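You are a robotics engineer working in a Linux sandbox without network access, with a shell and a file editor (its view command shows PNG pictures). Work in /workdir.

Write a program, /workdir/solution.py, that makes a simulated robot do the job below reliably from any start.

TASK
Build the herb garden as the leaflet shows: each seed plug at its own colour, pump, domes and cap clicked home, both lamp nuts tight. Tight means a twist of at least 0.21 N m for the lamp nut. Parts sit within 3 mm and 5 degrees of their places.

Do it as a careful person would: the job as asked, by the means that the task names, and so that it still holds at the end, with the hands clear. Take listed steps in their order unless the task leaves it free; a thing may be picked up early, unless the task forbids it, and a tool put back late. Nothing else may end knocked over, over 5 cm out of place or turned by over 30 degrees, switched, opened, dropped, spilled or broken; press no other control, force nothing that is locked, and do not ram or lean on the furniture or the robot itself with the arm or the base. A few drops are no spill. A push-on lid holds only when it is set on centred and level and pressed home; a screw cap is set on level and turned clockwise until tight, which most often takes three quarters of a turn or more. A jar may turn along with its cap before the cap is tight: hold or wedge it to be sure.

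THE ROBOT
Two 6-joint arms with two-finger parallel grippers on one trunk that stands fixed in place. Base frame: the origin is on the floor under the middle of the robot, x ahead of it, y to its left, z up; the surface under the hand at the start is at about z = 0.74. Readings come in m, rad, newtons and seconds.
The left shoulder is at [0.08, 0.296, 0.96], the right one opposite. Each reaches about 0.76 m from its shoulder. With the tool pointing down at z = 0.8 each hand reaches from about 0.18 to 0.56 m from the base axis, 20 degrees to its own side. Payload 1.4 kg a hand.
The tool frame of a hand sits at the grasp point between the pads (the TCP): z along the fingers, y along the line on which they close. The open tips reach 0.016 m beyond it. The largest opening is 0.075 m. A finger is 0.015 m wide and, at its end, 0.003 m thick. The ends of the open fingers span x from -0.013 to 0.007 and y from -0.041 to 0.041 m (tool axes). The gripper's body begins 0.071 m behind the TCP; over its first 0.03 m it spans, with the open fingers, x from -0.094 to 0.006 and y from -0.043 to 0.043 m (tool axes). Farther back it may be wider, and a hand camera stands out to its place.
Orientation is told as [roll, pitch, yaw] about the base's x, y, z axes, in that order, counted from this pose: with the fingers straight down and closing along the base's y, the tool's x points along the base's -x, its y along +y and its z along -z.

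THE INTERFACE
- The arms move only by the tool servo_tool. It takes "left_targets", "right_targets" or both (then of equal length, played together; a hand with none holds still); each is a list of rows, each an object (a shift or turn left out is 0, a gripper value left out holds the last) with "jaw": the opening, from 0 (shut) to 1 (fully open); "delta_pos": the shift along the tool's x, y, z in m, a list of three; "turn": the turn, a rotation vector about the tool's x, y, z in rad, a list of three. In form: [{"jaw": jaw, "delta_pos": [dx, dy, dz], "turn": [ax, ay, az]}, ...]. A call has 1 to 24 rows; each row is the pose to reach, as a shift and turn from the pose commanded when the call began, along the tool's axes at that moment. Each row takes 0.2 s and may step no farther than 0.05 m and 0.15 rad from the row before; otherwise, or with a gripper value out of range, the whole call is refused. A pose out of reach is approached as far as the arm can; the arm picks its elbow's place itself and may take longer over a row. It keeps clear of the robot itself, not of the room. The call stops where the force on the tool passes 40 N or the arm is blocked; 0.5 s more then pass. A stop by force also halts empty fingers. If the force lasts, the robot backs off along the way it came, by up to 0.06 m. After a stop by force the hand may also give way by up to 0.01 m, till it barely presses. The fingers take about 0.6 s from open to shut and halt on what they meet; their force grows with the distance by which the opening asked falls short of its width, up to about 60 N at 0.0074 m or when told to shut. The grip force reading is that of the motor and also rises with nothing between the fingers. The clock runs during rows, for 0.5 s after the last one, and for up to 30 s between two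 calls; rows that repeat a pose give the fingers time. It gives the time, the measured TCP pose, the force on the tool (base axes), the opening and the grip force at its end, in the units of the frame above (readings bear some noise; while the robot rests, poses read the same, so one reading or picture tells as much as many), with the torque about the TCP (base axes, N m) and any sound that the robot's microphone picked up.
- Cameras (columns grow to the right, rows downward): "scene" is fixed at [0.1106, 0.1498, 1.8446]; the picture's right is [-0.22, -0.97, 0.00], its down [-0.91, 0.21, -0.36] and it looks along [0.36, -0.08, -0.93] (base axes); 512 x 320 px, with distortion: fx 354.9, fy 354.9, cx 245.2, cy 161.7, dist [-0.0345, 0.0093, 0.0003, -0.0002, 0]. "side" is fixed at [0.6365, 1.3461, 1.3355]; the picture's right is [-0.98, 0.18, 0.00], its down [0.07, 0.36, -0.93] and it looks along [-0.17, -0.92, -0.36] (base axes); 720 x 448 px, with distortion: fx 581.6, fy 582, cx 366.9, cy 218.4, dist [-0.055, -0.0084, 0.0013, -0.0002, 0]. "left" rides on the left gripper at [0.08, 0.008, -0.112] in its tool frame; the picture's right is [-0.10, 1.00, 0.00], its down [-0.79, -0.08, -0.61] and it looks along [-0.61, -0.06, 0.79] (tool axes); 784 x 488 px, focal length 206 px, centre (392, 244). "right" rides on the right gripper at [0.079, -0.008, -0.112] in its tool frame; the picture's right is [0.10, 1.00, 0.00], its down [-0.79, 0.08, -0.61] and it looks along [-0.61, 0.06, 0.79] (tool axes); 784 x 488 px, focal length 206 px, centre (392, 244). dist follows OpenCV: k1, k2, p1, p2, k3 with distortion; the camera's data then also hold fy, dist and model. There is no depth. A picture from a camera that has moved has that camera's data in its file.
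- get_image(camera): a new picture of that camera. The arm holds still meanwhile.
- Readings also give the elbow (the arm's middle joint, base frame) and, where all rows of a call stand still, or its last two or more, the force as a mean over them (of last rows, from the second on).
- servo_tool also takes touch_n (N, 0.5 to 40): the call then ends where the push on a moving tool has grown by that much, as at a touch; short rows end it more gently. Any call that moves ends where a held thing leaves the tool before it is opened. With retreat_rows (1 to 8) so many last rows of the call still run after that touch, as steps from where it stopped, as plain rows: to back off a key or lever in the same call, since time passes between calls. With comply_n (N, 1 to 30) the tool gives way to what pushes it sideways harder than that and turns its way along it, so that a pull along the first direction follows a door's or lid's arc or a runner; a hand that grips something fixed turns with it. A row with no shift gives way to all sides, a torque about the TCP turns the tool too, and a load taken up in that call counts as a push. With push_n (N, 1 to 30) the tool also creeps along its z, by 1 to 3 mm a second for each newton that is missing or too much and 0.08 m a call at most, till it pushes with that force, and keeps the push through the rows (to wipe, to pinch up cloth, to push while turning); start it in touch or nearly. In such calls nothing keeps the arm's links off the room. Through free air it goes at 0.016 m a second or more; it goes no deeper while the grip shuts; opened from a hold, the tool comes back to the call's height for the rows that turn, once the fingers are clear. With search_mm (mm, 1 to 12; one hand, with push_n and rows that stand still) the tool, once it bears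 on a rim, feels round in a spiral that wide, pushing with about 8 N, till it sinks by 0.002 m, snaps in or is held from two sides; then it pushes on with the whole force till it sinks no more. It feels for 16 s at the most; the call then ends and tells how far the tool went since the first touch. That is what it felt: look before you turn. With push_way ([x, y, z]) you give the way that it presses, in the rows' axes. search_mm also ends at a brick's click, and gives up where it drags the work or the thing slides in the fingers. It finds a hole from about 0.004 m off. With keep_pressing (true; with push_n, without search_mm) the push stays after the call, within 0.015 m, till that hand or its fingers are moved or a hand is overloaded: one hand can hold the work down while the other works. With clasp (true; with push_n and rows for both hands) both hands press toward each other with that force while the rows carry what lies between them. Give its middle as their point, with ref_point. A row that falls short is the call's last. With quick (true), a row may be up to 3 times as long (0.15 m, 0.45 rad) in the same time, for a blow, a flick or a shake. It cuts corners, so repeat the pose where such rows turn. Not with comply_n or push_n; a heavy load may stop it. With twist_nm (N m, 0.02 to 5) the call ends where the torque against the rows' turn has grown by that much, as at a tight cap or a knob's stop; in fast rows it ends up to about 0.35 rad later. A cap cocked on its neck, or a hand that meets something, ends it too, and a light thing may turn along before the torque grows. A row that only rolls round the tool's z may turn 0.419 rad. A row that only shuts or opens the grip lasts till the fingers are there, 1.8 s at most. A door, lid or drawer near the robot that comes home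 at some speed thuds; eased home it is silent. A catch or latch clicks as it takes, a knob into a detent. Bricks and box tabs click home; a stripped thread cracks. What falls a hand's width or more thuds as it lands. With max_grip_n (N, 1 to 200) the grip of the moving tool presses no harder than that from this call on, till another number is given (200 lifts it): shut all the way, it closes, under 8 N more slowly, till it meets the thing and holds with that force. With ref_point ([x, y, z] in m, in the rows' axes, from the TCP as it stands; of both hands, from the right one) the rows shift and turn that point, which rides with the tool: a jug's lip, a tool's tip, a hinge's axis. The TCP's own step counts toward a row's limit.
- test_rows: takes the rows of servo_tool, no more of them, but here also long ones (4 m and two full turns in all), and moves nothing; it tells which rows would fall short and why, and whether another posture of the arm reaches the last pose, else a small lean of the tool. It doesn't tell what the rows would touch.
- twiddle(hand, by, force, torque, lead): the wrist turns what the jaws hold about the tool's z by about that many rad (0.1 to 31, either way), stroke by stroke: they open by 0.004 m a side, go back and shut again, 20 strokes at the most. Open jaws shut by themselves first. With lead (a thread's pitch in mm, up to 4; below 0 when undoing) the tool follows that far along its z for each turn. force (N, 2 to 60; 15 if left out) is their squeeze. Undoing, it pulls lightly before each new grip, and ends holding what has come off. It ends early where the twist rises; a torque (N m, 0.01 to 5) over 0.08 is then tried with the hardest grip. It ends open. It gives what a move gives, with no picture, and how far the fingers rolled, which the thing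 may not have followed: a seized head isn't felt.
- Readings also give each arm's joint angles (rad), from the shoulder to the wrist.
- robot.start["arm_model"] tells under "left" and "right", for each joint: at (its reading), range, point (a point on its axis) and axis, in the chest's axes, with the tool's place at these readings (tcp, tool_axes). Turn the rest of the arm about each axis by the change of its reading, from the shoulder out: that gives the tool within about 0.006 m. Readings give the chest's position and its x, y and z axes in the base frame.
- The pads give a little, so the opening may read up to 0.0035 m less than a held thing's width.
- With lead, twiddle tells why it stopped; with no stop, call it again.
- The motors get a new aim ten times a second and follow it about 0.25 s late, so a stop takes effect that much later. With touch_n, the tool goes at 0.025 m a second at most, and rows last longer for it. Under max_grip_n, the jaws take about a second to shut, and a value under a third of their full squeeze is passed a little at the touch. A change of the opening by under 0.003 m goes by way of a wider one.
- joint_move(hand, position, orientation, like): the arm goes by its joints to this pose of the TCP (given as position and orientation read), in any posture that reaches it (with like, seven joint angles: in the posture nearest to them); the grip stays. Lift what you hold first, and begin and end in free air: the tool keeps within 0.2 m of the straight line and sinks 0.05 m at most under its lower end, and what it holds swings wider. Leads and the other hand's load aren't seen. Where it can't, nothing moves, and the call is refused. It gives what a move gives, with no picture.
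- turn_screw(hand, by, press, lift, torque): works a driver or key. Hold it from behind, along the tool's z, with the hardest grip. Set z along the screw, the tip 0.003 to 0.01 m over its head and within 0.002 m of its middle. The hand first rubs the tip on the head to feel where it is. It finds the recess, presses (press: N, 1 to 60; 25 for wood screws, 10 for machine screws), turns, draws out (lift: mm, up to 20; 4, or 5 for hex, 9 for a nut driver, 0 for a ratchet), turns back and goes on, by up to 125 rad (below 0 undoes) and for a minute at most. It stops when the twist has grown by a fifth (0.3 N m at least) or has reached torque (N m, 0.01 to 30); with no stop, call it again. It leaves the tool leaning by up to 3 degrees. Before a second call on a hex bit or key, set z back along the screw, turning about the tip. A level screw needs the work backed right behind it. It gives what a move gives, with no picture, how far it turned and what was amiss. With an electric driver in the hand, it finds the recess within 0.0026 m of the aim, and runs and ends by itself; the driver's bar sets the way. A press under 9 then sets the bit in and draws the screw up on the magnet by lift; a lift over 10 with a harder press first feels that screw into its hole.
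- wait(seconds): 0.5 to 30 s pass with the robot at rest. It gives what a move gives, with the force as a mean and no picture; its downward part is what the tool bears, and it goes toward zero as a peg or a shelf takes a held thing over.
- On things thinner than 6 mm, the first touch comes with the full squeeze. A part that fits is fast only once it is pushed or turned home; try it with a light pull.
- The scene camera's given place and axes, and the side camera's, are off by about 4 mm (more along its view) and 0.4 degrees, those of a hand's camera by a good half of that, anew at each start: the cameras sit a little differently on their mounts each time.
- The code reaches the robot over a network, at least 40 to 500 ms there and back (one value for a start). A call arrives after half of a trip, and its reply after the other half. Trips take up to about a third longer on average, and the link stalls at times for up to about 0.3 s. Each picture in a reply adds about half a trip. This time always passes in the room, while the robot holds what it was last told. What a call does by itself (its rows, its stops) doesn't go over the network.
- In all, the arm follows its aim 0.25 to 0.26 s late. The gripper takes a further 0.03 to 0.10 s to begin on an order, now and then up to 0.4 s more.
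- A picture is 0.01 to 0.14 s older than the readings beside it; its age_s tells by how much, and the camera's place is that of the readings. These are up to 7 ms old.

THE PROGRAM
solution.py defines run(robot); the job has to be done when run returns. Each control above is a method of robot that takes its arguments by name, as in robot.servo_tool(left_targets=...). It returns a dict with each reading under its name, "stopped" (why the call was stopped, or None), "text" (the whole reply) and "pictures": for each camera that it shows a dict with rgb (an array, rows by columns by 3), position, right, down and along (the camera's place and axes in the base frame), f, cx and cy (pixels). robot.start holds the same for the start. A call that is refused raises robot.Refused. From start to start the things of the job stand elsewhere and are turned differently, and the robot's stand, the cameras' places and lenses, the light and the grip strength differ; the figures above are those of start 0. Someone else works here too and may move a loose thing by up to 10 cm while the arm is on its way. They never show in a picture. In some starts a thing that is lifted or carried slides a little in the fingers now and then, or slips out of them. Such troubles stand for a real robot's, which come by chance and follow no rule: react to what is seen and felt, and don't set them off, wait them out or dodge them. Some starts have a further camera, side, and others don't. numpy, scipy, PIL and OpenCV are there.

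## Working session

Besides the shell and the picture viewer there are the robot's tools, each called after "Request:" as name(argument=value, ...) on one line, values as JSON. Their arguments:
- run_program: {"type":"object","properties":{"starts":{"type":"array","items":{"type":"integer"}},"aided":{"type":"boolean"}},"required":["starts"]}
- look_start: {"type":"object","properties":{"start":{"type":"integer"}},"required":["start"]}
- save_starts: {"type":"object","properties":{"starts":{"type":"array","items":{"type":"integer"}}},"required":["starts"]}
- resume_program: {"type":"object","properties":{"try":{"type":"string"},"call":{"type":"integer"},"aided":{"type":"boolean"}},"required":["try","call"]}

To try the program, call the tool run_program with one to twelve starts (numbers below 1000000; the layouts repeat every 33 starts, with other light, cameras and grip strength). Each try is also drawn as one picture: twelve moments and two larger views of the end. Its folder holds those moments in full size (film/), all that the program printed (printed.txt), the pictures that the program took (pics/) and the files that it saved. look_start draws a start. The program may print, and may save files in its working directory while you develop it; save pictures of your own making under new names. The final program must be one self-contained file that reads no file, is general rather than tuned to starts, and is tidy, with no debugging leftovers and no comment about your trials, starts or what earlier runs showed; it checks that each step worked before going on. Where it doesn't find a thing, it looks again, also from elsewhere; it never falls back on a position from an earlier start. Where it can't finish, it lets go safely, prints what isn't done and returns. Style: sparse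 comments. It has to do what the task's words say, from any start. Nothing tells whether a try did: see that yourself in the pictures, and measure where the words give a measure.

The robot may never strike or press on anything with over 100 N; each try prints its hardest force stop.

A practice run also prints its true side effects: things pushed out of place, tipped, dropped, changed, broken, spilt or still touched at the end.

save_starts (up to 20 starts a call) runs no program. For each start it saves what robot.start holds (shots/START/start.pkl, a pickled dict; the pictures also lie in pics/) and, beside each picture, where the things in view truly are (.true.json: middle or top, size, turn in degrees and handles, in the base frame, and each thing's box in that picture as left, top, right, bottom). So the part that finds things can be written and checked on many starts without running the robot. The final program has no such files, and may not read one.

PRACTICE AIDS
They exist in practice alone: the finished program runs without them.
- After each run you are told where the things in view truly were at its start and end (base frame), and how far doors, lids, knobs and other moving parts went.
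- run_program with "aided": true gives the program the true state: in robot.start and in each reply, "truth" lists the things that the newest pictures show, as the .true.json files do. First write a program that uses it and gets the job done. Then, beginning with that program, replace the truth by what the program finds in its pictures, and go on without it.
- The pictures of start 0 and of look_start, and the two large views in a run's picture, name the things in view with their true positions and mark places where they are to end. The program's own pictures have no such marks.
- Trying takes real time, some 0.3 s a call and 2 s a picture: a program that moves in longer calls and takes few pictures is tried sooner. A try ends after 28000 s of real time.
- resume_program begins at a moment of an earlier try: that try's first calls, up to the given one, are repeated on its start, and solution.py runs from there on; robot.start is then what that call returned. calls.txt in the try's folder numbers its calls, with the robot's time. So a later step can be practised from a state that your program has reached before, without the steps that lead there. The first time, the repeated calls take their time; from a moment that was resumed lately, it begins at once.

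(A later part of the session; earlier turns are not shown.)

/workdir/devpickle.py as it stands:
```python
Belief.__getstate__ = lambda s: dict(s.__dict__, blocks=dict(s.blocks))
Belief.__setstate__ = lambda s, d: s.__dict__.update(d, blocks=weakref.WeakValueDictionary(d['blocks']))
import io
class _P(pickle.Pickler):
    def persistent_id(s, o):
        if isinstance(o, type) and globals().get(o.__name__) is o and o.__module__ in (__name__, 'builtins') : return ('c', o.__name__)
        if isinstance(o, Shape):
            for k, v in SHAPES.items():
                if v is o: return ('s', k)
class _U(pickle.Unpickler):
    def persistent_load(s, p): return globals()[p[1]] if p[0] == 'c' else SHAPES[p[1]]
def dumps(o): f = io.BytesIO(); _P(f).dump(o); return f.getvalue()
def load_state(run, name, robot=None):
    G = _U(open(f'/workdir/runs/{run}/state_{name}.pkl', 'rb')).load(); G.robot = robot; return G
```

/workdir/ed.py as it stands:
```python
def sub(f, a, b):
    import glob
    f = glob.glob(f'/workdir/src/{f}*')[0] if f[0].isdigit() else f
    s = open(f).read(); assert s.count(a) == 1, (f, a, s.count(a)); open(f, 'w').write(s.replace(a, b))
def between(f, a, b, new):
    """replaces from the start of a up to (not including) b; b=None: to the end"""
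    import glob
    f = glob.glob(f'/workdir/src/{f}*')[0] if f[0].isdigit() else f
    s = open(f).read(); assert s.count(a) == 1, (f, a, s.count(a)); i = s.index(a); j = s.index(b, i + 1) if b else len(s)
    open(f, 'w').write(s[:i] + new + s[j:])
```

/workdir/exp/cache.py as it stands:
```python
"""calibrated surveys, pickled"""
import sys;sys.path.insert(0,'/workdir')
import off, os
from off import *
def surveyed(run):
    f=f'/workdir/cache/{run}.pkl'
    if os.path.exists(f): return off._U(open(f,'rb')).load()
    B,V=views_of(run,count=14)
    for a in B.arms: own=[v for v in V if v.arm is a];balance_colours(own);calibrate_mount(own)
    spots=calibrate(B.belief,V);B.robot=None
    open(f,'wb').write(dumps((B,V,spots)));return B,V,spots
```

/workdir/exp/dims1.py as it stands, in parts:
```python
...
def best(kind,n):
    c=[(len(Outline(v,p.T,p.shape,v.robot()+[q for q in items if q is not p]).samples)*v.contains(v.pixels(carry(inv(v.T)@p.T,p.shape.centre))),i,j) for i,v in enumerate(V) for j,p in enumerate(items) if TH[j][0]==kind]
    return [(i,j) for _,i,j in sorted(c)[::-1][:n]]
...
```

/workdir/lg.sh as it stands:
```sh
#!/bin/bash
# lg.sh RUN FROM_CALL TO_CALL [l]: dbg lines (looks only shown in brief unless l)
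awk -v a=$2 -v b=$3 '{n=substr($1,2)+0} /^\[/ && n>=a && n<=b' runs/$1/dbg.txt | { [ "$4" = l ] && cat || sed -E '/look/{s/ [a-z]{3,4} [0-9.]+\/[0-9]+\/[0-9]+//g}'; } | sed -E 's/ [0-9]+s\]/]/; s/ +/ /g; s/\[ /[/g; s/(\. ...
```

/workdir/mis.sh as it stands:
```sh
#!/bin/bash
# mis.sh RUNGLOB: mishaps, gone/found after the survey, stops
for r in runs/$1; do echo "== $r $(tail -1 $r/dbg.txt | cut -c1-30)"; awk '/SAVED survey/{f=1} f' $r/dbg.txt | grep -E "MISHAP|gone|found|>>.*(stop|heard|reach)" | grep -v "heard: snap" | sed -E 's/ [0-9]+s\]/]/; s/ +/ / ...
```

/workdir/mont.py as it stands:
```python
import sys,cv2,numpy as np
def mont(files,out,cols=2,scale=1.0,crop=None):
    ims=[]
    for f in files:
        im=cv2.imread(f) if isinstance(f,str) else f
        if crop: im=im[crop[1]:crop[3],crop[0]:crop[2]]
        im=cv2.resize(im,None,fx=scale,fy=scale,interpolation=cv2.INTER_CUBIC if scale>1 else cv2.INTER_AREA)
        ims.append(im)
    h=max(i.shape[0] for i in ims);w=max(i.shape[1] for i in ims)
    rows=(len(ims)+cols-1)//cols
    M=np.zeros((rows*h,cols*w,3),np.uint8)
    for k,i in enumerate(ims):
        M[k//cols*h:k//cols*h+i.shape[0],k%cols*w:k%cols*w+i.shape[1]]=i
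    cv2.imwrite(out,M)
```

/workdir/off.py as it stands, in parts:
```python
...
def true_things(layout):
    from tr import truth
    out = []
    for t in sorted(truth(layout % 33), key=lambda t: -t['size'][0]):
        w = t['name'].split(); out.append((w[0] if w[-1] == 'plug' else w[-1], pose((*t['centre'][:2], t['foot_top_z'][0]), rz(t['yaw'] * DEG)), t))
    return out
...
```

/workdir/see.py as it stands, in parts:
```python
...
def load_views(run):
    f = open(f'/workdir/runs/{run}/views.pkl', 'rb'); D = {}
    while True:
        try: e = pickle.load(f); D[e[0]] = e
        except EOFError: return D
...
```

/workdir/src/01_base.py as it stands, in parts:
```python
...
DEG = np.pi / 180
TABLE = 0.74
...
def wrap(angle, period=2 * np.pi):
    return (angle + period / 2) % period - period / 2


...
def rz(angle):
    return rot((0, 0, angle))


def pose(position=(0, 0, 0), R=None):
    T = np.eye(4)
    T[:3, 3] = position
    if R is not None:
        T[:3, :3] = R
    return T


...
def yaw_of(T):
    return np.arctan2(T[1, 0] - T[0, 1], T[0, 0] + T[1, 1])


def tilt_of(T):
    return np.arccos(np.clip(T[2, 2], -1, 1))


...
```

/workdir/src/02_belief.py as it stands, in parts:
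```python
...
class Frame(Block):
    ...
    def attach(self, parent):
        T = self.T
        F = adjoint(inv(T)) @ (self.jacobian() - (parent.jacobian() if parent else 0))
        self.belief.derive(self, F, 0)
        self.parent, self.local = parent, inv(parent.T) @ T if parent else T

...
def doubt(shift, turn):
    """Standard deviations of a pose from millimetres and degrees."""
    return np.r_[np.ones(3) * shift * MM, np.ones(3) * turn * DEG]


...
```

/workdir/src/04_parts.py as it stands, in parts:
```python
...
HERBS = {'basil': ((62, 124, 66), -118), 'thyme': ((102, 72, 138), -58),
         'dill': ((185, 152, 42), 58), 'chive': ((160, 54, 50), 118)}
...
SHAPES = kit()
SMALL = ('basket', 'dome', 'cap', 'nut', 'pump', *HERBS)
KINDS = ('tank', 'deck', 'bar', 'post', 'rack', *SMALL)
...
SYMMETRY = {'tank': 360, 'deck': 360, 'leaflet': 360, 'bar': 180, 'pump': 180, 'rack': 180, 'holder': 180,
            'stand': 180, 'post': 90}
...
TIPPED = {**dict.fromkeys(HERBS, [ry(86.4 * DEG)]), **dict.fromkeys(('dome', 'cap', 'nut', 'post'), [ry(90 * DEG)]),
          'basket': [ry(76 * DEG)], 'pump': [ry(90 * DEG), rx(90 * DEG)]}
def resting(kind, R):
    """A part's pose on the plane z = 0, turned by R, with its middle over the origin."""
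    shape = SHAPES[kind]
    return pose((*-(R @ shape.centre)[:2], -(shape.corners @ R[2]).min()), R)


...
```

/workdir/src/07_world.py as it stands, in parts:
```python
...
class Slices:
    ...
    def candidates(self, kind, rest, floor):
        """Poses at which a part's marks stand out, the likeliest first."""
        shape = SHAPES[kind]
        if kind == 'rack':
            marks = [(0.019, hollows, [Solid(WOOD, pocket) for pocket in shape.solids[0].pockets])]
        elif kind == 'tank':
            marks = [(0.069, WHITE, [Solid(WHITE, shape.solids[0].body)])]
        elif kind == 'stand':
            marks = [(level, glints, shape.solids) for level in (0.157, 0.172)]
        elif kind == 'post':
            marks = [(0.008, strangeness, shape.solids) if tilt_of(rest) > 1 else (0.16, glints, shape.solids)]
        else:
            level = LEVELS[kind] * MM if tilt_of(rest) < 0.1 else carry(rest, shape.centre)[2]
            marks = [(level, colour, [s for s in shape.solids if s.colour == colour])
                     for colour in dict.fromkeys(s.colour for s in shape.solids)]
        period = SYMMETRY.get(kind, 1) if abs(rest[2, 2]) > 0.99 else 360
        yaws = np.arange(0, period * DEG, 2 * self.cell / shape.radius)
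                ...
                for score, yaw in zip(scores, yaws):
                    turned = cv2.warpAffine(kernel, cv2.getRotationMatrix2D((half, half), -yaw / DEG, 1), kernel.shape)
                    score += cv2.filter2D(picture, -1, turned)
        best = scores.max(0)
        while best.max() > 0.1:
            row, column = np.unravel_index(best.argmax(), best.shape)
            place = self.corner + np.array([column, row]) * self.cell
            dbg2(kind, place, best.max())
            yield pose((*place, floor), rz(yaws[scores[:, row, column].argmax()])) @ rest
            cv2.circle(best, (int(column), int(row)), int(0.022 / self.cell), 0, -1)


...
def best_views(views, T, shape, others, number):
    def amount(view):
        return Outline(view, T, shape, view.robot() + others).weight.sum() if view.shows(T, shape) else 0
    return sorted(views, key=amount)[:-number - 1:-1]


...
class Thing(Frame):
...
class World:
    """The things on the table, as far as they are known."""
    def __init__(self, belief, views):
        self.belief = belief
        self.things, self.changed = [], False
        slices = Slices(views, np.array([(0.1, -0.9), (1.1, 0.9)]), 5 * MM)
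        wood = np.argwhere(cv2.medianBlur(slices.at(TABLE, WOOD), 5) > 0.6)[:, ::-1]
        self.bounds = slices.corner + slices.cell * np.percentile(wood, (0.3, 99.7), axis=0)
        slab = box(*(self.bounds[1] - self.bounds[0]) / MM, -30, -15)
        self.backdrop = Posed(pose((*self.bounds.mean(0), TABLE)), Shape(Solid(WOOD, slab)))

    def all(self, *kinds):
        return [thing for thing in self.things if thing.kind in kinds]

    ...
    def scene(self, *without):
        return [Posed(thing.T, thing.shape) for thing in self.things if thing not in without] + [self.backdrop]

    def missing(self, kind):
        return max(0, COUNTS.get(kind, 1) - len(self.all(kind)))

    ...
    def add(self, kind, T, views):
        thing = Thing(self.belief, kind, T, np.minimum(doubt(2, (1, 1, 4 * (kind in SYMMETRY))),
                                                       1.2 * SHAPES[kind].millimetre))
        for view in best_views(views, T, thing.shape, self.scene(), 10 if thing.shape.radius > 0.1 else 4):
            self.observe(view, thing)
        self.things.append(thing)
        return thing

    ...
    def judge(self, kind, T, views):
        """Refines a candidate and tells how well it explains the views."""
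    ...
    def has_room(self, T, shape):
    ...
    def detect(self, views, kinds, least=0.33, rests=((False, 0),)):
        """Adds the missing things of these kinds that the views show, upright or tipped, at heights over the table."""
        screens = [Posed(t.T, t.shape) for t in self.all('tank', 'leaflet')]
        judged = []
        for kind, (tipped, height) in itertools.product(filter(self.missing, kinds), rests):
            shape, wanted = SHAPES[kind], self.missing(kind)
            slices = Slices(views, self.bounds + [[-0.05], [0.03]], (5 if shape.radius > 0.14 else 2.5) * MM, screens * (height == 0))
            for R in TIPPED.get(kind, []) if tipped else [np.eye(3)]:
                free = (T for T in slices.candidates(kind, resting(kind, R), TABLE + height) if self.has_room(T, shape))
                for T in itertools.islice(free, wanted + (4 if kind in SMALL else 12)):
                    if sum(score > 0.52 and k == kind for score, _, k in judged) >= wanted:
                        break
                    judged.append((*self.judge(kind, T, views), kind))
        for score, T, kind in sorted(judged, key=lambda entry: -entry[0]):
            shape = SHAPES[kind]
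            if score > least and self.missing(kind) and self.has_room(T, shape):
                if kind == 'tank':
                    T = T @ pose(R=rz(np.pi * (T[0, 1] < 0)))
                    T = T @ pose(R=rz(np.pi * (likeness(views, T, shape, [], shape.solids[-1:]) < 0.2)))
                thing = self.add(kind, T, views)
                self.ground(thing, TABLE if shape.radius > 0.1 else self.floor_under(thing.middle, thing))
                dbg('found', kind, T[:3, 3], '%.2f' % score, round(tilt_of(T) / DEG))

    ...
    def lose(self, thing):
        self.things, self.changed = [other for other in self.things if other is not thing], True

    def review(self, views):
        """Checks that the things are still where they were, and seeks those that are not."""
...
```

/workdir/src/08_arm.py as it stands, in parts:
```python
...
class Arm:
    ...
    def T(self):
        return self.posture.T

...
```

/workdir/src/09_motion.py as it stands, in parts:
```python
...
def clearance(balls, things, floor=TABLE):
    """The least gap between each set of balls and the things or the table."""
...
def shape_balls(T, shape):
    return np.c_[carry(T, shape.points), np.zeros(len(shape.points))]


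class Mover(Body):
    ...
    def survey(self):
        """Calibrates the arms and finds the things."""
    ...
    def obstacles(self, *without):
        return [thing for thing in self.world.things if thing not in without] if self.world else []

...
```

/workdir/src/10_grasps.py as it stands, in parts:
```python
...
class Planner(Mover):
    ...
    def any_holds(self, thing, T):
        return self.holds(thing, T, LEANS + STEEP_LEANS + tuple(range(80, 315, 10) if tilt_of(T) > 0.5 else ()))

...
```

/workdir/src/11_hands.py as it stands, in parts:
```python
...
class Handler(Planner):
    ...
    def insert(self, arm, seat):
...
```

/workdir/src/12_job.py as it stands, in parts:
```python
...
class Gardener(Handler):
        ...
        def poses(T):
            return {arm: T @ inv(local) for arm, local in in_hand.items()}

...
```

```bash
cd /workdir && ./lg.sh 026_start141 286 306 l | cut -c1-130; python see.py 026_start141 288:nut:60 290:nut:60 294:nut:60 304:nut:60 420:nut:60 504:nut:60 -n
```

```text
[286] look l deck 0.84/193/1 bask 0.93/85/9 bask 0.94/130/9 bask 0.00/0/0 NUT 0.94/48/0
[286] in hand [0.72 -0.04 0.67 0.00 0.37 0.01 ]
[288] look l bar 0.00/328/87 tank 0.89/174/0 deck 0.97/309/0 pump 0.76/74/1 POST 0.63/55/3 NUT 0.90/46/0
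[289] approach [0.19 0.47 2.52]
[290] look l bar 0.00/258/49 tank 0.84/193/1 deck 0.96/295/0 pump 0.71/63/6 POST 0.71/47/1 NUT 0.89/48/0
[290] line up seen [0.55 0.70] turn -0.00 tilt [-0.02 0.10] height 3.9
[291] sunk -3.3
[292] sunk -3.6
[294] look l bar 0.00/254/28 tank 0.83/184/0 deck 0.96/292/0 pump 0.74/78/2 POST 0.71/43/1 NUT 0.91/48/0
[294] line up seen [-2.22 1.46] turn -0.00 tilt [-0.02 0.06] height 4.2
[295] line up [-0.96 -0.09] turn -0.00 tilt [-0.22 0.55] height 3.9
[296] line up [-0.01 1.22] turn -0.00 tilt [-0.36 0.49] height 4.0
[297] line up [-0.78 -0.51] turn -0.00 tilt [-0.08 0.94] height 4.1
[298] look l bar 0.00/273/37 tank 0.88/186/0 deck 0.96/300/0 pump 0.71/64/4 POST 0.71/43/1 NUT 0.90/48/0
[298] line up seen [-1.18 -0.61] turn -0.00 tilt [-0.12 0.82] height 4.2
[299] line up [-0.13 0.77] turn -0.00 tilt [-0.48 0.42] height 4.3
[300] look l bar 0.00/289/32 tank 0.87/183/0 deck 0.95/298/0 pump 0.66/64/4 POST 0.63/44/3 NUT 0.91/48/0
[300] line up seen [-0.09 0.58] turn -0.00 tilt [-0.47 0.28] height 4.0
[301] sunk -1.5
[302] sunk -1.9
[304] look l bar 0.00/303/25 tank 0.88/183/0 deck 0.96/293/0 pump 0.72/76/2 POST 0.64/42/2 NUT 0.89/48/0
[304] line up seen [0.48 0.95] turn -0.00 tilt [-0.37 0.00] height 2.6
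[305] line up [0.37 0.72] turn -0.00 tilt [-0.37 0.09] height 2.3
[306] look l bar 0.80/277/23 tank 0.90/167/0 deck 0.96/295/0 pump 0.72/75/3 POST 0.84/25/1 NUT 0.90/44/0
[306] line up seen [0.31 0.71] turn -0.00 tilt [-0.47 0.05] height 2.4
```

View /workdir/v/a.png

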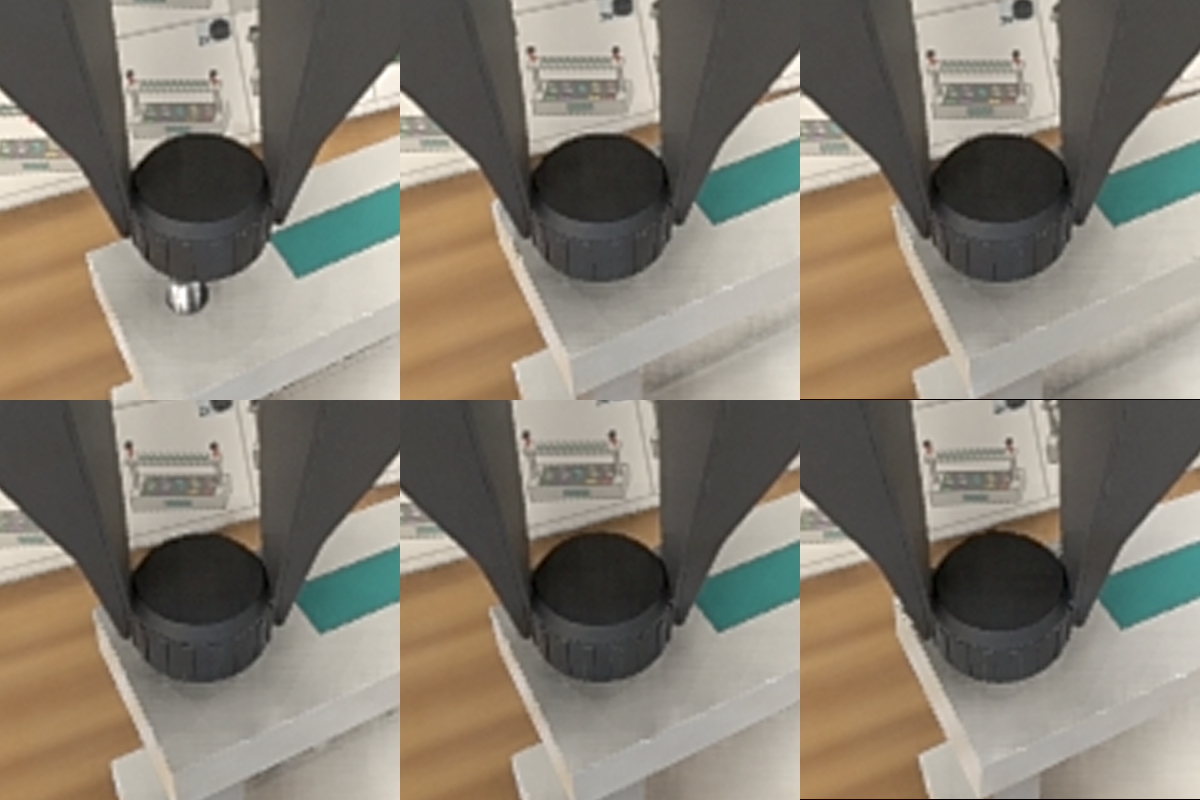

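```bash
cd /workdir && cat > hist.py <<'E'
"""hist.py RUN FROM TO STEP kinds...: believed poses over the looks (mm, tilt deg, yaw)"""
from see import *
D=load_views(sys.argv[1]);a,b,st=map(int,sys.argv[2:5])
for n in [n for n in D if a<=n<=b][::st]:
    print(n,D[n][1][0],' | '.join('%s %.0f %.0f %.1f (%.1f %.1f %.0f)'%(k[:4],*T[:3,3]*1000,*T[:2,2]/DEG,yaw_of(T)/DEG) for k,T,_ in D[n][6] if k in sys.argv[5:]))
E
python hist.py 026_start141 100 310 3 tank post bar; ./lg.sh 026_start141 225 260 l | cut -c1-130
```

```text
101 r bar 251 60 740.2 (-0.0 -0.0 97) | tank 525 55 740.1 (0.7 0.4 -94) | post 492 -364 747.9 (0.7 -0.4 173) | post 409 -354 747.9 (0.4 -0.3 173)
111 l bar 251 60 740.2 (-0.0 -0.0 97) | tank 524 55 740.3 (0.3 0.3 -93) | post 492 -364 747.7 (0.6 -0.2 173) | post 409 -354 747.9 (0.4 -0.1 173)
127 r bar 251 60 740.2 (-0.0 -0.0 97) | tank 414 -1 740.0 (-0.0 0.0 -90) | post 492 -364 747.5 (0.5 -0.3 173) | post 409 -354 747.8 (0.4 -0.1 173)
160 r bar 253 57 737.3 (-2.0 1.6 97) | tank 414 -1 740.1 (-0.0 -0.0 -90) | post 492 -364 747.5 (0.3 -0.2 173) | post 324 -26 750.1 (-0.5 1.4 -149)
172 l bar 251 61 740.0 (-0.8 0.3 97) | tank 414 -1 740.1 (-0.1 -0.0 -90) | post 492 -364 747.5 (0.3 -0.2 173) | post 320 -21 768.8 (0.1 -0.2 -150)
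178 l bar 251 61 739.8 (-0.6 0.3 97) | tank 414 -1 740.1 (-0.1 -0.0 -90) | post 492 -364 747.5 (0.4 -0.2 173) | post 412 165 815.3 (0.4 -0.3 -89)
185 r bar 251 61 739.8 (-0.6 0.3 97) | tank 414 -1 740.0 (-0.1 -0.0 -90) | post 492 -364 747.5 (0.4 -0.2 173) | post 415 164 816.8 (-0.4 -0.4 -90)
198 r bar 251 61 739.7 (-0.5 0.3 97) | tank 414 -1 740.0 (-0.1 -0.0 -90) | post 488 -363 777.5 (1.6 -0.6 173) | post 413 165 779.5 (0.1 -0.0 -89)
204 r bar 251 61 739.7 (-0.5 0.3 97) | tank 414 -1 740.0 (-0.1 -0.0 -90) | post 417 -166 817.9 (-0.6 -0.1 -180) | post 413 165 779.6 (0.1 -0.1 -89)
214 l bar 251 61 739.7 (-0.5 0.3 97) | tank 414 -1 740.0 (-0.1 -0.0 -90) | post 419 -166 819.9 (-1.1 0.2 -180) | post 413 165 779.6 (0.2 -0.1 -89)
224 r bar 251 61 739.7 (-0.5 0.3 97) | tank 414 -1 740.0 (-0.1 -0.0 -90) | post 416 -167 779.3 (-0.0 -0.2 -179) | post 413 165 779.6 (0.1 -0.1 -89)
231 l bar 264 56 788.9 (-1.6 1.1 96) | tank 415 -2 739.9 (-0.1 -0.0 -90) | post 416 -167 779.2 (-0.2 -0.2 -180) | post 414 164 779.4 (0.3 -0.1 -89)
235 r bar 306 41 968.6 (-1.7 -0.1 94) | tank 415 -2 739.9 (-0.1 -0.0 -90) | post 417 -167 778.3 (-0.2 -0.1 -179) | post 414 164 779.1 (0.3 -0.0 -89)
240 l bar 414 -2 960.1 (-1.5 0.1 90) | tank 414 -1 739.9 (-0.1 0.1 -90) | post 416 -167 778.4 (-0.1 -0.0 -179) | post 413 165 779.1 (0.2 0.1 -89)
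246 r bar 417 -2 962.5 (-3.0 -0.4 90) | tank 414 -2 740.9 (-0.1 0.1 -90) | post 416 -167 779.7 (-0.1 0.1 -178) | post 413 164 780.1 (0.2 0.1 -89)
252 l bar 413 0 930.1 (0.5 0.5 91) | tank 414 -2 740.7 (-0.0 0.3 -90) | post 415 -167 779.9 (-0.0 0.2 -178) | post 413 169 777.7 (-0.3 0.3 -89)
257 r bar 422 -2 929.9 (-5.7 0.9 89) | tank 414 -2 740.9 (0.2 0.2 -90) | post 416 -168 779.9 (0.1 0.0 -178) | post 413 168 777.1 (-0.1 -0.3 -89)
288 l bar 422 -1 930.0 (-5.7 0.8 89) | tank 414 -1 740.2 (-0.3 -0.0 -90) | post 416 -167 778.8 (-0.4 -0.2 -178) | post 412 167 775.9 (-0.6 -0.0 -89)
298 l bar 422 -1 930.0 (-5.7 0.8 89) | tank 414 -1 740.4 (-0.3 -0.0 -90) | post 416 -167 779.0 (-0.3 -0.2 -178) | post 412 167 776.3 (-0.5 -0.0 -90)
306 l bar 413 -0 929.4 (-0.6 0.1 91) | tank 414 -1 740.3 (-0.2 -0.0 -90) | post 416 -167 778.8 (-0.3 -0.2 -178) | post 412 166 776.4 (-0.5 -0.1 -90)
[226] look l deck 0.79/46/1 post 0.94/63/3 tank 0.77/110/14 pump 0.75/94/8 BAR 0.99/186/3
[227] look r post 0.00/0/0 tank 0.81/140/7 basi 0.89/83/7 cap 0.00/0/0 BAR 0.94/121/8
[228] approach [1.38 -0.77 -1.24 ] [0.75 0.98 0.08]
[229] gripped bar [-0.10, -0.10]
[231] look l deck 0.91/43/2 tank 0.82/98/8 pump 0.75/86/13 cap 0.00/0/0 POST 0.93/84/0 BAR 0.92/135/0
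[232] look r tank 0.84/162/3 basi 0.19/29/7 cap 0.00/0/0 rack 0.65/81/3 POST 0.97/6/1 BAR 0.78/151/1
[234] look l deck 0.97/377/8 tank 0.90/83/3 pump 0.68/43/0 rack 0.58/137/4 POST 0.79/93/1 BAR 0.91/127/0
[235] look r tank 0.83/185/2 chiv 0.97/54/5 basi 0.02/42/0 post 0.00/0/0 POST 0.86/119/4 BAR 0.70/164/0
[237] look l tank 0.94/66/3 deck 0.98/10/0 rack 0.57/133/15 pump 0.64/51/0 POST 0.91/27/3 BAR 0.92/114/0
[238] look r tank 0.00/95/40 thym 0.93/28/0 dill 0.94/79/2 chiv 0.87/66/5 POST 0.90/53/1 BAR 0.70/160/0
[239] approach [0.45 0.07 -0.23] [-0.66 0.92 -1.05]
[240] look l tank 0.95/66/2 deck 0.98/6/0 rack 0.57/133/6 pump 0.64/52/0 POST 0.92/27/0 BAR 0.91/106/0
[241] look r tank 0.00/91/40 thym 0.93/28/0 dill 0.92/83/1 chiv 0.88/70/5 POST 0.89/48/0 BAR 0.70/154/0
[241] line up seen [0.21 1.26] turn 0.00 tilt [0.40 -2.79] height 6.2
[241] line up seen [-0.85 1.28] turn 0.00 tilt [0.40 -2.79] height 7.6
[242] line up [0.24 0.88] turn 0.00 tilt [0.55 -2.82] height 6.4
[242] line up [-0.96 0.91 ] turn 0.00 tilt [0.55 -2.82] height 7.5
[243] line up [0.60 1.40] turn 0.00 tilt [0.54 -2.80] height 6.7
[243] line up [-0.85 1.42] turn 0.00 tilt [0.54 -2.80] height 7.5
[244] line up [0.34 0.92] turn 0.00 tilt [0.59 -2.77] height 6.8
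[244] line up [-0.78 0.93] turn 0.00 tilt [0.59 -2.77] height 7.4
[245] look l tank 0.96/64/0 deck 0.99/7/0 rack 0.57/132/5 pump 0.63/52/0 POST 0.90/29/5 BAR 0.91/107/0
[246] look r tank 0.00/97/47 thym 0.94/27/0 dill 0.92/83/2 chiv 0.87/70/4 POST 0.89/48/0 BAR 0.71/154/0
[246] line up seen [0.05 0.82] turn 0.00 tilt [0.40 -2.99] height 5.2
[246] line up seen [-1.14 0.85] turn 0.00 tilt [0.40 -2.99] height 7.1
[247] line up [-0.04 0.62 ] turn 0.00 tilt [0.43 -2.97] height 5.7
[247] line up [-0.94 0.64] turn 0.00 tilt [0.43 -2.97] height 7.1
[248] look l tank 0.96/69/1 deck 0.99/7/0 rack 0.57/133/3 pump 0.62/52/0 POST 0.90/27/3 BAR 0.91/105/0
[249] look r tank 0.00/95/46 thym 0.94/28/0 dill 0.93/82/1 chiv 0.87/70/3 POST 0.88/46/0 BAR 0.71/155/0
[249] line up seen [0.15 0.59] turn 0.00 tilt [0.44 -3.01] height 4.9
[249] line up seen [-1.02 0.62] turn 0.00 tilt [0.44 -3.01] height 7.1
[250] sunk 5.7
[252] sought post 0.70 0.83 [-2.99 0.12 -1.79 0.39 0.09 -0.42]
[252] look l tank 0.94/83/1 rack 0.57/132/2 pump 0.65/57/0 post 0.00/0/0 POST 0.79/33/0 BAR 0.92/107/0
[253] look r tank 0.00/99/43 thym 0.92/26/0 dill 0.92/94/1 chiv 0.85/79/9 POST 0.87/60/2 BAR 0.69/147/0
[253] studs [23.36 23.29]
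[256] look l post 0.85/24/2 tank 0.94/140/3 deck 0.97/9/0 rack 0.57/129/8 BAR 0.94/159/0
[257] sought bar 0.45 0.59 [-1.89 -8.30 0.41 -5.78 1.03 -2.39]
[257] look r post 0.81/44/7 tank 0.00/137/34 thym 0.92/24/0 dill 0.95/83/0 BAR 0.59/223/0
[257] bar [-1.29 -7.82 1.64 -5.74 0.81 -1.99]
[257] SAVED lamp bar
```

```bash
cd /workdir && python see.py 026_start141 227 249 256 257
```

```text
(no output)
```

View /workdir/v/a.png

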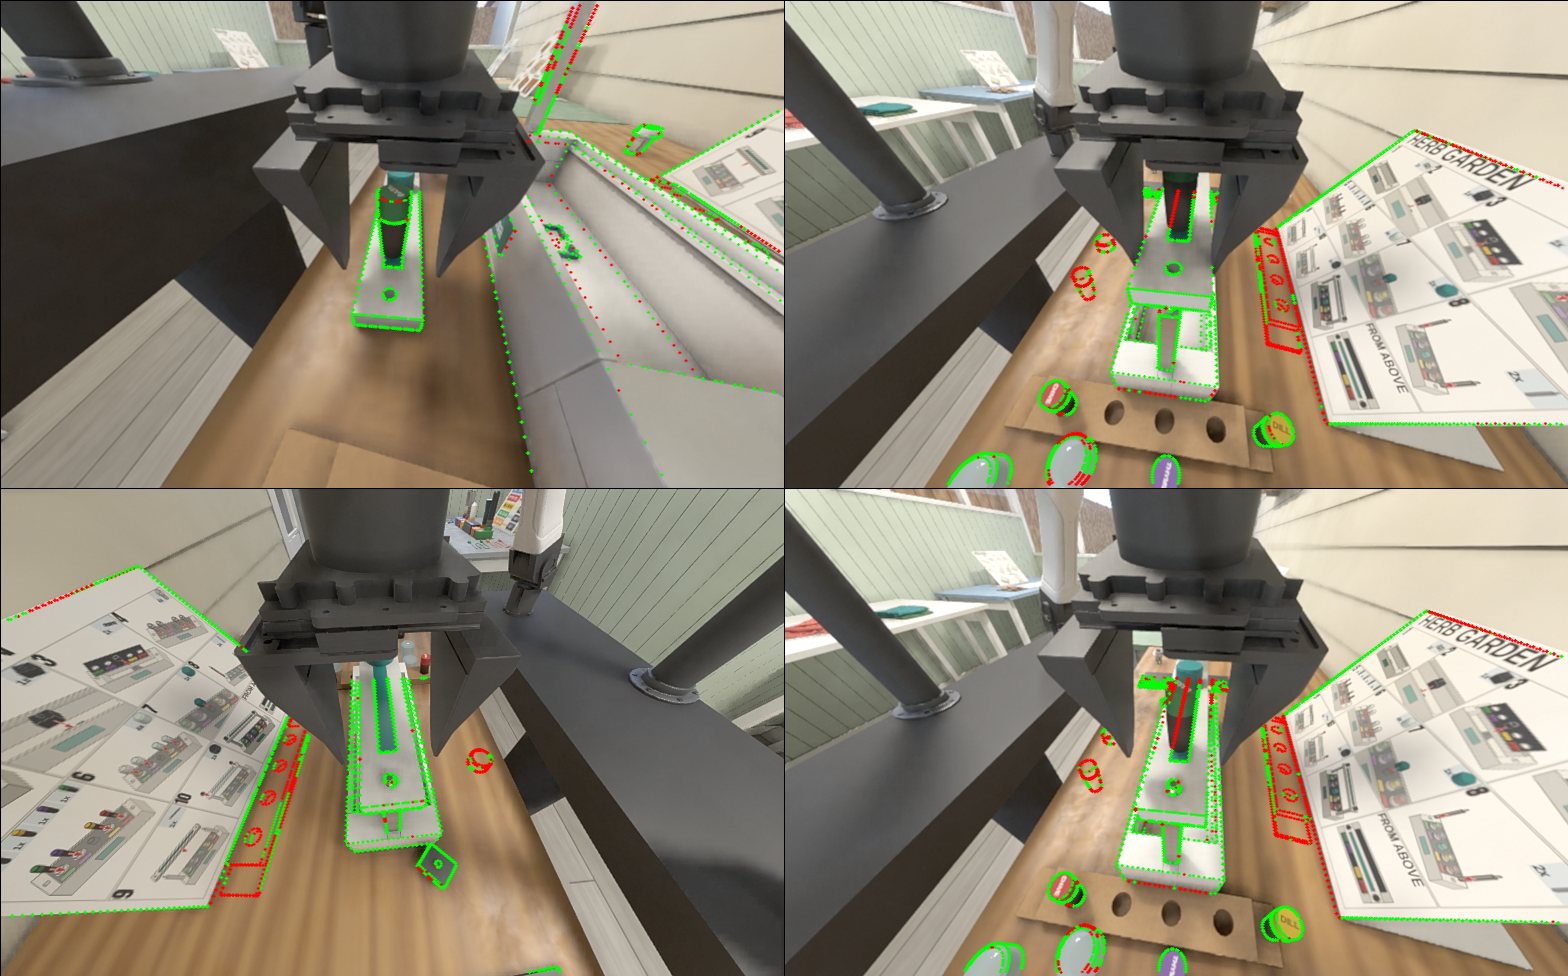

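```bash
cd /workdir
python - <<'E'
from off import *
for run,kinds in (('026_start142',['cap']),('026_start178',['dill','basil']),('026_start186',['dill']),('026_start152',['basket','nut']),('026_start134',['nut'])):
    G=load_state(run,'survey');print(run,'rack',G.world.all('rack')[0].T[:3,3])
    for t in G.world.all(*kinds):
        near=[(o.kind,round(float(clearance(shape_balls(t.T,t.shape),[o],0))*1000)) for o in G.obstacles(t)]
        print('  ',t.kind,t.middle,round(tilt_of(t.T)/DEG),len(G.any_holds(t,t.T)),[n for n in near if n[1]<30])
E
./lg.sh 026_start178 24 41 | cut -c1-100;  ./lg.sh 026_start134 55 70 | cut -c1-100
```

```text
026_start142 rack [ 0.5133 -0.2325  0.7329]
   cap [0.4285 0.0521 0.7438] 2 0 []
026_start178 rack [ 0.4541 -0.2743  0.7331]
   basil [ 0.3679 -0.1466  0.7637] 0 161 [('bar', 28)]
   dill [ 0.598  -0.2232  0.7641] 2 4 [('tank', 4), ('rack', 14)]
026_start186 rack [ 0.6209 -0.0638  0.7401]
026_start152 rack [0.8765 0.3677 0.7311]
   nut [ 0.3636 -0.1478  0.7474] 0 97 []
   nut [0.436  0.0754 0.7427] 0 0 []
   basket [ 0.6336 -0.0829  0.7577] 76 0 [('tank', 2), ('leaflet', 9), ('basket', -6)]
   basket [0.4553 0.4386 0.7572] 0 119 []
   basket [ 0.6447 -0.1196  0.7577] 76 0 [('tank', 12), ('leaflet', -1), ('basket', -6)]
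   basket [0.4809 0.5182 0.7555] 0 108 []
026_start134 rack [ 0.4581 -0.2734  0.7376]
   nut [ 0.4218 -0.0564  0.7439] 0 0 [('tank', 20)]
   nut [ 0.384  -0.1297  0.7473] 0 82 []
[26] look r BASIL 0.97/84/0
[27] approach [1.67 1.47 0.67]
[28] approach [2.17 1.74 0.93]
[29] approach [0.64 1.22 0.89]
[30] gripped basil [1.79]
[32] look r BASIL 0.93/74/9
[32] in hand [2.46 -0.03 -2.83 -0.42 0.56 0.21]
[32] set down basil [0.30 -0.12 0.75 ]
[34] look r BASIL 0.94/74/0
[35] approach [0.44 0.23 -0.48 ]
[38] look r BASIL 0.98/73/3
[38] pick dill right lean 40 cost 8.2 [0.59 -0.22 0.73]
[40] sought dill 0.00 0.79 [3.35 -18.45 -0.62 -23.25 -1.25 -0. ]
[40] look r DILL 0.88/111/0
[40] MISHAP tank within reach a pose is out of reach
[55] approach [1.53 -2.58 -2.15]
[56] approach [1.92 -2.32 -1.83 ]
[57] approach [0.94 -1.69 -2.53]
[58] approach [2.05 -0.85 -1.88 ]
[60] gripped cap [-0.80]
[62] look l CAP 0.88/72/1
[62] in hand [0.16 0.02 -0.58 -0.31 -0.47 0.07]
[62] set down cap [0.34 0.47 0.74 ]
[64] look l CAP 0.90/79/2
[65] approach [1.03 0.43 -0.68]
[68] look l CAP 0.94/88/12
[68] MISHAP tank within reach the nut cannot be gripped where it is
```

```bash
cd /workdir && python - <<'E'
from ed import *
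sub('07','''        thing = Thing(self.belief, kind, T, np.minimum(doubt(2, (1, 1, 4 * (kind in SYMMETRY))),
                                                       1.2 * SHAPES[kind].millimetre))
        for view in best_views(views, T, thing.shape, self.scene(), 10 if thing.shape.radius > 0.1 else 4):
''','''        shape = SHAPES[kind]
        views = best_views(views, T, shape, self.scene(), 10 if shape.radius > 0.1 else 4)
        sigma, base = np.minimum(doubt(2, (1, 1, 4 * (kind in SYMMETRY))), 1.2 * shape.millimetre), views[0].arm.model.base
        thing = Thing(self.belief, kind, inv(base.T) @ T, sigma, base)
        thing.attach(None)
        for view in views:
''')
sub('07',"            yield pose((*place, floor), rz(yaws[scores[:, row, column].argmax()])) @ rest","            yield best.max(), pose((*place, floor), rz(yaws[scores[:, row, column].argmax()])) @ rest")
sub('07','''"""Poses at which a part's marks stand out, the likeliest first."""''','''"""How much a part's marks stand out and at which pose, the likeliest first."""''')
sub('07','''                free = (T for T in slices.candidates(kind, resting(kind, R), TABLE + height) if self.has_room(T, shape))
                for T in itertools.islice(free, wanted + (4 if kind in SMALL else 12)):
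                    if sum(score > 0.52 and k == kind for score, _, k in judged) >= wanted:
                        break
                    judged.append((*self.judge(kind, T, views), kind))
''','''                free = (c for c in slices.candidates(kind, resting(kind, R), TABLE + height) if self.has_room(c[1], shape))
                for contrast, T in itertools.islice(free, wanted + (4 if kind in SMALL else 12)):
                    if sum(score > 0.52 and k == kind for score, _, k in judged) >= wanted:
                        break
                    score, T = self.judge(kind, T, views)
                    judged.append((score * (3 * contrast if kind == 'rack' else 1), T, kind))
''')
sub('07',"        self.things, self.changed = [], False\n","        self.things, self.changed = [], False\n        self.unsteady, self.phantoms = set(HERBS), []\n")
sub('07',"            for R in TIPPED.get(kind, []) if tipped else [np.eye(3)]:","            for R in TIPPED.get(kind, []) * (kind in self.unsteady) if tipped else [np.eye(3)]:")
sub('07',"        self.things, self.changed = [other for other in self.things if other is not thing], True\n","        self.things, self.changed = [other for other in self.things if other is not thing], True\n        self.unsteady.add(thing.kind)\n")
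E
cat > exp/det.py <<'E'
import sys;sys.path.insert(0,'/workdir')
import off
from off import *
from cache import surveyed
log=[];off.dbg=lambda *a:log.append(a)
off.dbg2=lambda *a:a[0]=='pin' and not a[1] and log.append(('found','NOPIN',0,'0!'))
if '-v' in sys.argv: off.dbg2=print;sys.argv.remove('-v')
for run in sys.argv[1:]:
    B,V,spots=surveyed(run);t1=time.process_time();W=World(B.belief,V);log.clear();W.survey(V,spots)
    B.world=W;open(f'/workdir/cache/w{run}.pkl','wb').write(dumps(B))
    P=[];Q=[];N=[]
    for k,T,t in true_things(int(run.split('start')[1])):
        c=W.all(k)
        if c: f=min(c,key=lambda f:norm(f.middle-t['centre']));P.append(f.middle);Q.append(t['centre']);N.append((k,wrap(yaw_of(f.T)/DEG-t['yaw'],SYMMETRY[k]) if k in SYMMETRY else 0))
    P=np.array(P);Q=np.array(Q);A=cv2.estimateAffinePartial2D(P[:,:2]*1000,Q[:,:2]*1000)[0];E=np.c_[P[:,:2]*1000@A[:,:2].T+A[:,2],P[:,2]*1000]-Q*1000
    print(run[9:],'L%d t%.0f'%(int(run[9:])%33,time.process_time()-t1),'miss',*[k for k in KINDS if W.missing(k)],'| weak',' '.join(l[1][:5]+l[3][1:] for l in log if l[0]=='found' and (l[3]<'0.48' or l[1]=='rack')),*['%.2f,%.2f'%tuple(r.T[:2,3]) for r in W.all('rack')],
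      '| dz %.1f'%np.median(E[:,2]),*['%s%s%s'%(k,e.round().astype(int).tolist() if norm(e)<30 else q[:2],'y%d'%y if abs(y)>2 else '') for (k,y),e,q in zip(N,E,Q) if norm(e)>3 or abs(y)>3],flush=True)
E
ls runs | grep -E "^(012|013|024|025|026)|022_start(35|41|71|72)" > exp/surveys.txt; wc -l exp/surveys.txt
(cat exp/surveys.txt | xargs -P2 -n4 timeout 560 python exp/det.py > v/det.txt 2>&1 &) ; python see.py 026_start178 40:dill:70 26 -n
```

```text
45 exp/surveys.txt
```

View /workdir/v/a.png

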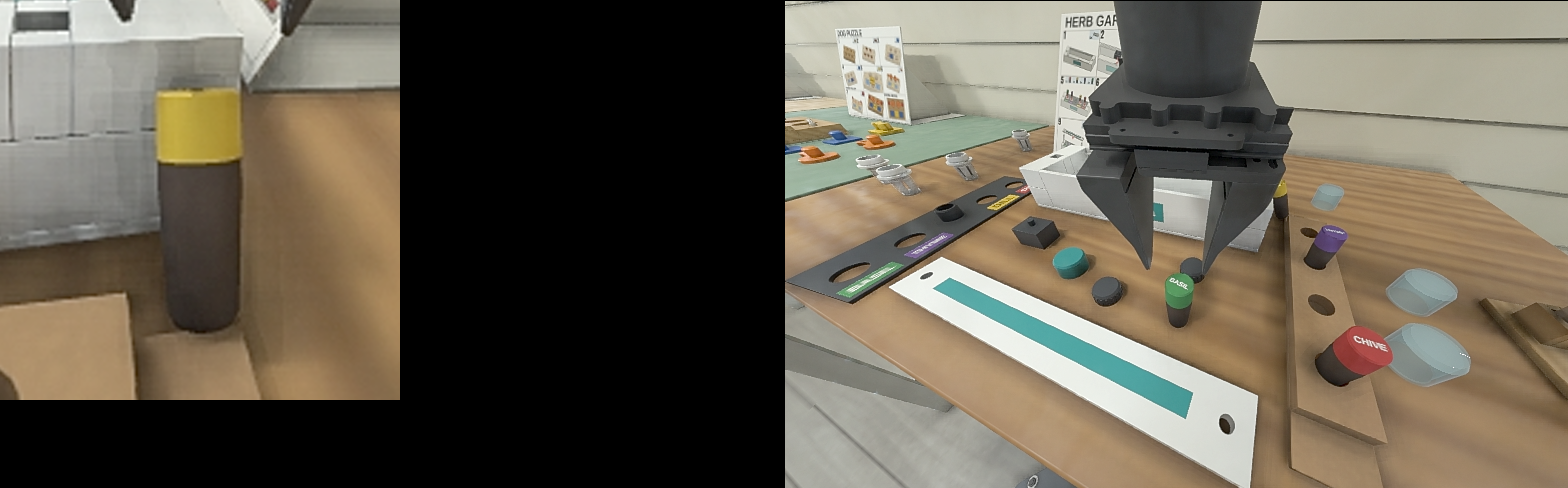

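```bash
cd /workdir && ./lg.sh 026_start173 126 134 | cut -c1-110; echo; ./lg.sh 026_start173 196 322 | grep -v "line up \[" | cut -c1-100 | head -70
```

```text
[126] approach [2.38 -8.30 0.03] [2.07 -1.71 4.10]
[127] approach [2.74 -5.48 6.96] [2.09 -1.66 4.08]
[128] approach [6.03 -8.77 2.18] [2.72 -2.73 3.78]
[130] approach [10.31 -9.56 -13.14] [-0.56 1.87 -0.89]
[131] approach [10.49 -9.70 -12.96] [0.33 2.14 0.35]
[132] gripped tank [-10.09, -0.09]
[133] MISHAP tank within reach the fingers did not close on the tank

[196] look l PUMP 0.77/62/2
[197] approach [3.24 -1.62 -2.35]
[198] approach [2.62 -1.09 -0.26]
[199] approach [2.23 -3.02 -0.36]
[200] approach [2.93 -1.44 -0.01]
[201] approach [1.15 -1.71 -0.86]
[203] gripped pump [3.50]
[204] MISHAP pump the fingers did not close on the pump
[206] tight route -5.77e-05 25
[229] sought pump 0.00 0.61 [-3.19 3.95 -5.00 2.36 -4.03 5.91 ]
[229] TOUR missing []
[229] pick pump left lean 40 cost 7.3 [0.30 0.15 0.74]
[230] tight route -0.00 25
[232] sought pump 0.42 0.57 [-5.29 -4.14 4.78 -2.22 -4.47 -8.68]
[232] look l PUMP 0.52/106/3
[233] approach [0.88 -0.68 -1.18]
[234] approach [0.52 -0.52 -3.36]
[235] approach [1.50 -1.79 -1.02]
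[236] approach [4.42 -4.74 -1.28]
[237] approach [2.99 -4.63 -1.67]
[238] approach [3.70 -2.51 -0.95]
[240] gripped pump [-4.79]
[242] look l PUMP 0.47/62/1
[242] in hand [-2.52 -0.10 0.61 -0.27 -0.50 -0.07]
[242] set down pump [0.23 0.09 0.75]
[242] tight route -0.01 75
[245] look l PUMP 0.55/65/2
[246] approach [-4.80 5.33 -8.05]
[247] approach [-6.28 10.14 -7.83]
[247] MISHAP in hand the pump met something on its way down
[250] look l PUMP 0.61/58/17
[250] set down pump [0.23 0.09 0.75]
[252] look l PUMP 0.66/61/3
[253] approach [-1.94 3.67 -4.93]
[254] approach [-4.95 6.84 -4.71]
[255] approach [-5.41 7.95 -4.28]
[256] approach [-6.74 8.69 -4.32]
[257] approach [-5.62 8.79 -4.09]
[261] look l PUMP 0.65/79/2
[261] pick pump right lean 10 cost 0.5 [0.24 0.08 0.76]
[265] sought pump 0.00 0.63 [8.09 0.61 0.62 -0.10 -0.07 -0.69]
[265] look r PUMP 0.59/78/1
[266] approach [-0.84 3.29 3.49]
[267] approach [0.91 1.00 -1.05]
[268] gripped pump [-4.5]
[270] look r PUMP 0.59/64/4
[270] in hand [-0.25 0.47 -0.11 -0.97 0.24 0.24]
[272] sought pump 0.52 0.67 [-0.32 2.54 0.09 0.57 0.54 0.28]
[272] look r TANK 0.82/188/10 PUMP 0.64/66/0
[273] approach [0.79 1.05 1.29]
[274] sunk 7.2
[275] approach [0.06 -0.18 -2.17]
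[276] look r TANK 0.76/130/13 PUMP 0.66/60/0
[276] line up seen [2.69 3.38] turn 0.16 tilt [0.32 0.24] height 9.2
[279] look r TANK 0.75/130/4 PUMP 0.67/67/3
[279] line up seen [0.25 -0.83] turn 0.08 tilt [-0.61 0.21] height 8.9
[281] look r TANK 0.75/131/12 PUMP 0.64/66/0
[281] line up seen [-0.70 0.03] turn 0.10 tilt [-0.18 0.74 ] height 8.9
[282] sunk -6.7
[283] sunk -7.0
[283] MISHAP in hand the pump met something on its way down
[286] look r PUMP 0.66/69/0
[288] look r TANK 0.82/183/4 PUMP 0.63/68/0
[289] approach [-2.24 -0.80 -1.43]
[290] sunk 9.6
[291] approach [-0.44 -0.09 -1.39]
[292] look r TANK 0.76/128/2 PUMP 0.65/65/1
[292] line up seen [1.48 3.40] turn 0.31 tilt [0.45 0.80] height 7.6
[302] look r TANK 0.74/130/2 PUMP 0.67/67/1
[302] line up seen [-0.23 -1.39] turn 0.22 tilt [-0.75 0.94] height 8.8
```

```bash
cd /workdir && ./lg.sh 026_start173 70 84 | cut -c1-100; python see.py 026_start173 196:pump:70 232:pump:70 242:pump:70 265:pump:70 276:pump:70 125:tank:90:-165,0,60; cat v/det.txt
```

```text
[70] found pump [0.31 0.15 0.73] 0.60 0
[70] TOUR missing []
[70] end holds [10, 10]
[70] tank goal [0.41 -0. 0.74] -90.0 [10, 10]
[70] pick cap right lean 10 cost 1.3 [0.35 0.08 0.74 ]
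[73] look r CAP 0.93/90/0
[74] approach [1.68 0.26 0.19]
[75] approach [-0.63 -0.59 0.21]
[76] gripped cap [-0.69]
[78] look r CAP 0.85/79/2
[78] in hand [-0.17 0.00 -1.11 0.23 -1.60 -0.21]
[78] set down cap [0.52 -0.33 0.74 ]
[80] look r CAP 0.89/76/0
[81] approach [0.83 0.96 -1.10]
[84] look r CAP 0.94/87/0
[84] pick nut left lean 10 cost 1.7 [0.37 -0.03 0.74 ]
10 L10 t8 miss | weak NOPIN! rack.71 0.51,-0.23 | dz -0.3 bar[2, -1, -6]
21 L21 t9 miss | weak rack.95 chive.46 0.45,-0.28 | dz -0.2
4 L4 t8 miss | weak rack.85 chive.47 basil.45 0.42,-0.34 | dz -0.1
3 L3 t9 miss | weak rack.90 0.46,-0.23 | dz 0.0
0 L0 t9 miss | weak rack.80 0.47,-0.17 | dz 0.1
8 L8 t10 miss | weak rack.96 baske.41 0.41,-0.23 | dz 0.0
1 L1 t9 miss | weak rack.96 0.46,-0.27 | dz 0.0
35 L2 t8 miss | weak rack.89 thyme.42 0.46,-0.27 | dz -0.1
41 L8 t10 miss | weak rack.89 baske.42 0.41,-0.23 | dz 0.0
108 L9 t9 miss | weak rack.72 baske.34 0.40,-0.17 | dz -0.2
71 L5 t8 miss | weak rack.79 thyme.43 0.45,-0.28 | dz -0.2
110 L11 t8 miss | weak rack.80 0.44,-0.33 | dz -0.1
111 L12 t7 miss | weak rack.91 0.40,-0.33 | dz -0.1
72 L6 t9 miss | weak rack.96 chive.47 0.46,-0.26 | dz -0.2
106 L7 t8 miss | weak rack.91 chive.47 0.51,-0.23 | dz -0.2
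112 L13 t13 miss | weak rack.86 dill.34 0.46,-0.27 | dz -0.1
113 L14 t9 miss | weak rack.64 0.48,-0.26 | dz -0.3 bar[3, -9, 0]
117 L18 t8 miss | weak rack.89 0.46,-0.22 | dz -0.2
118 L19 t12 miss | weak rack.96 basil.47 chive.40 0.50,-0.28 | dz -0.2
114 L15 t12 miss | weak rack.73 thyme.39 0.52,-0.12 | dz -0.2
115 L16 t8 miss | weak rack.88 0.48,-0.23 | dz -0.2
119 L20 t10 miss | weak rack.80 baske.30 0.38,-0.24 | dz -0.1
116 L17 t8 miss | weak rack.94 0.51,-0.27 | dz -0.2
121 L22 t10 miss | weak rack.85 thyme.46 0.45,-0.32 | dz -0.2
122 L23 t9 miss | weak rack.98 chive.43 0.43,-0.27 | dz -0.1
126 L27 t8 miss | weak rack.86 0.49,-0.33 | dz -0.2
```

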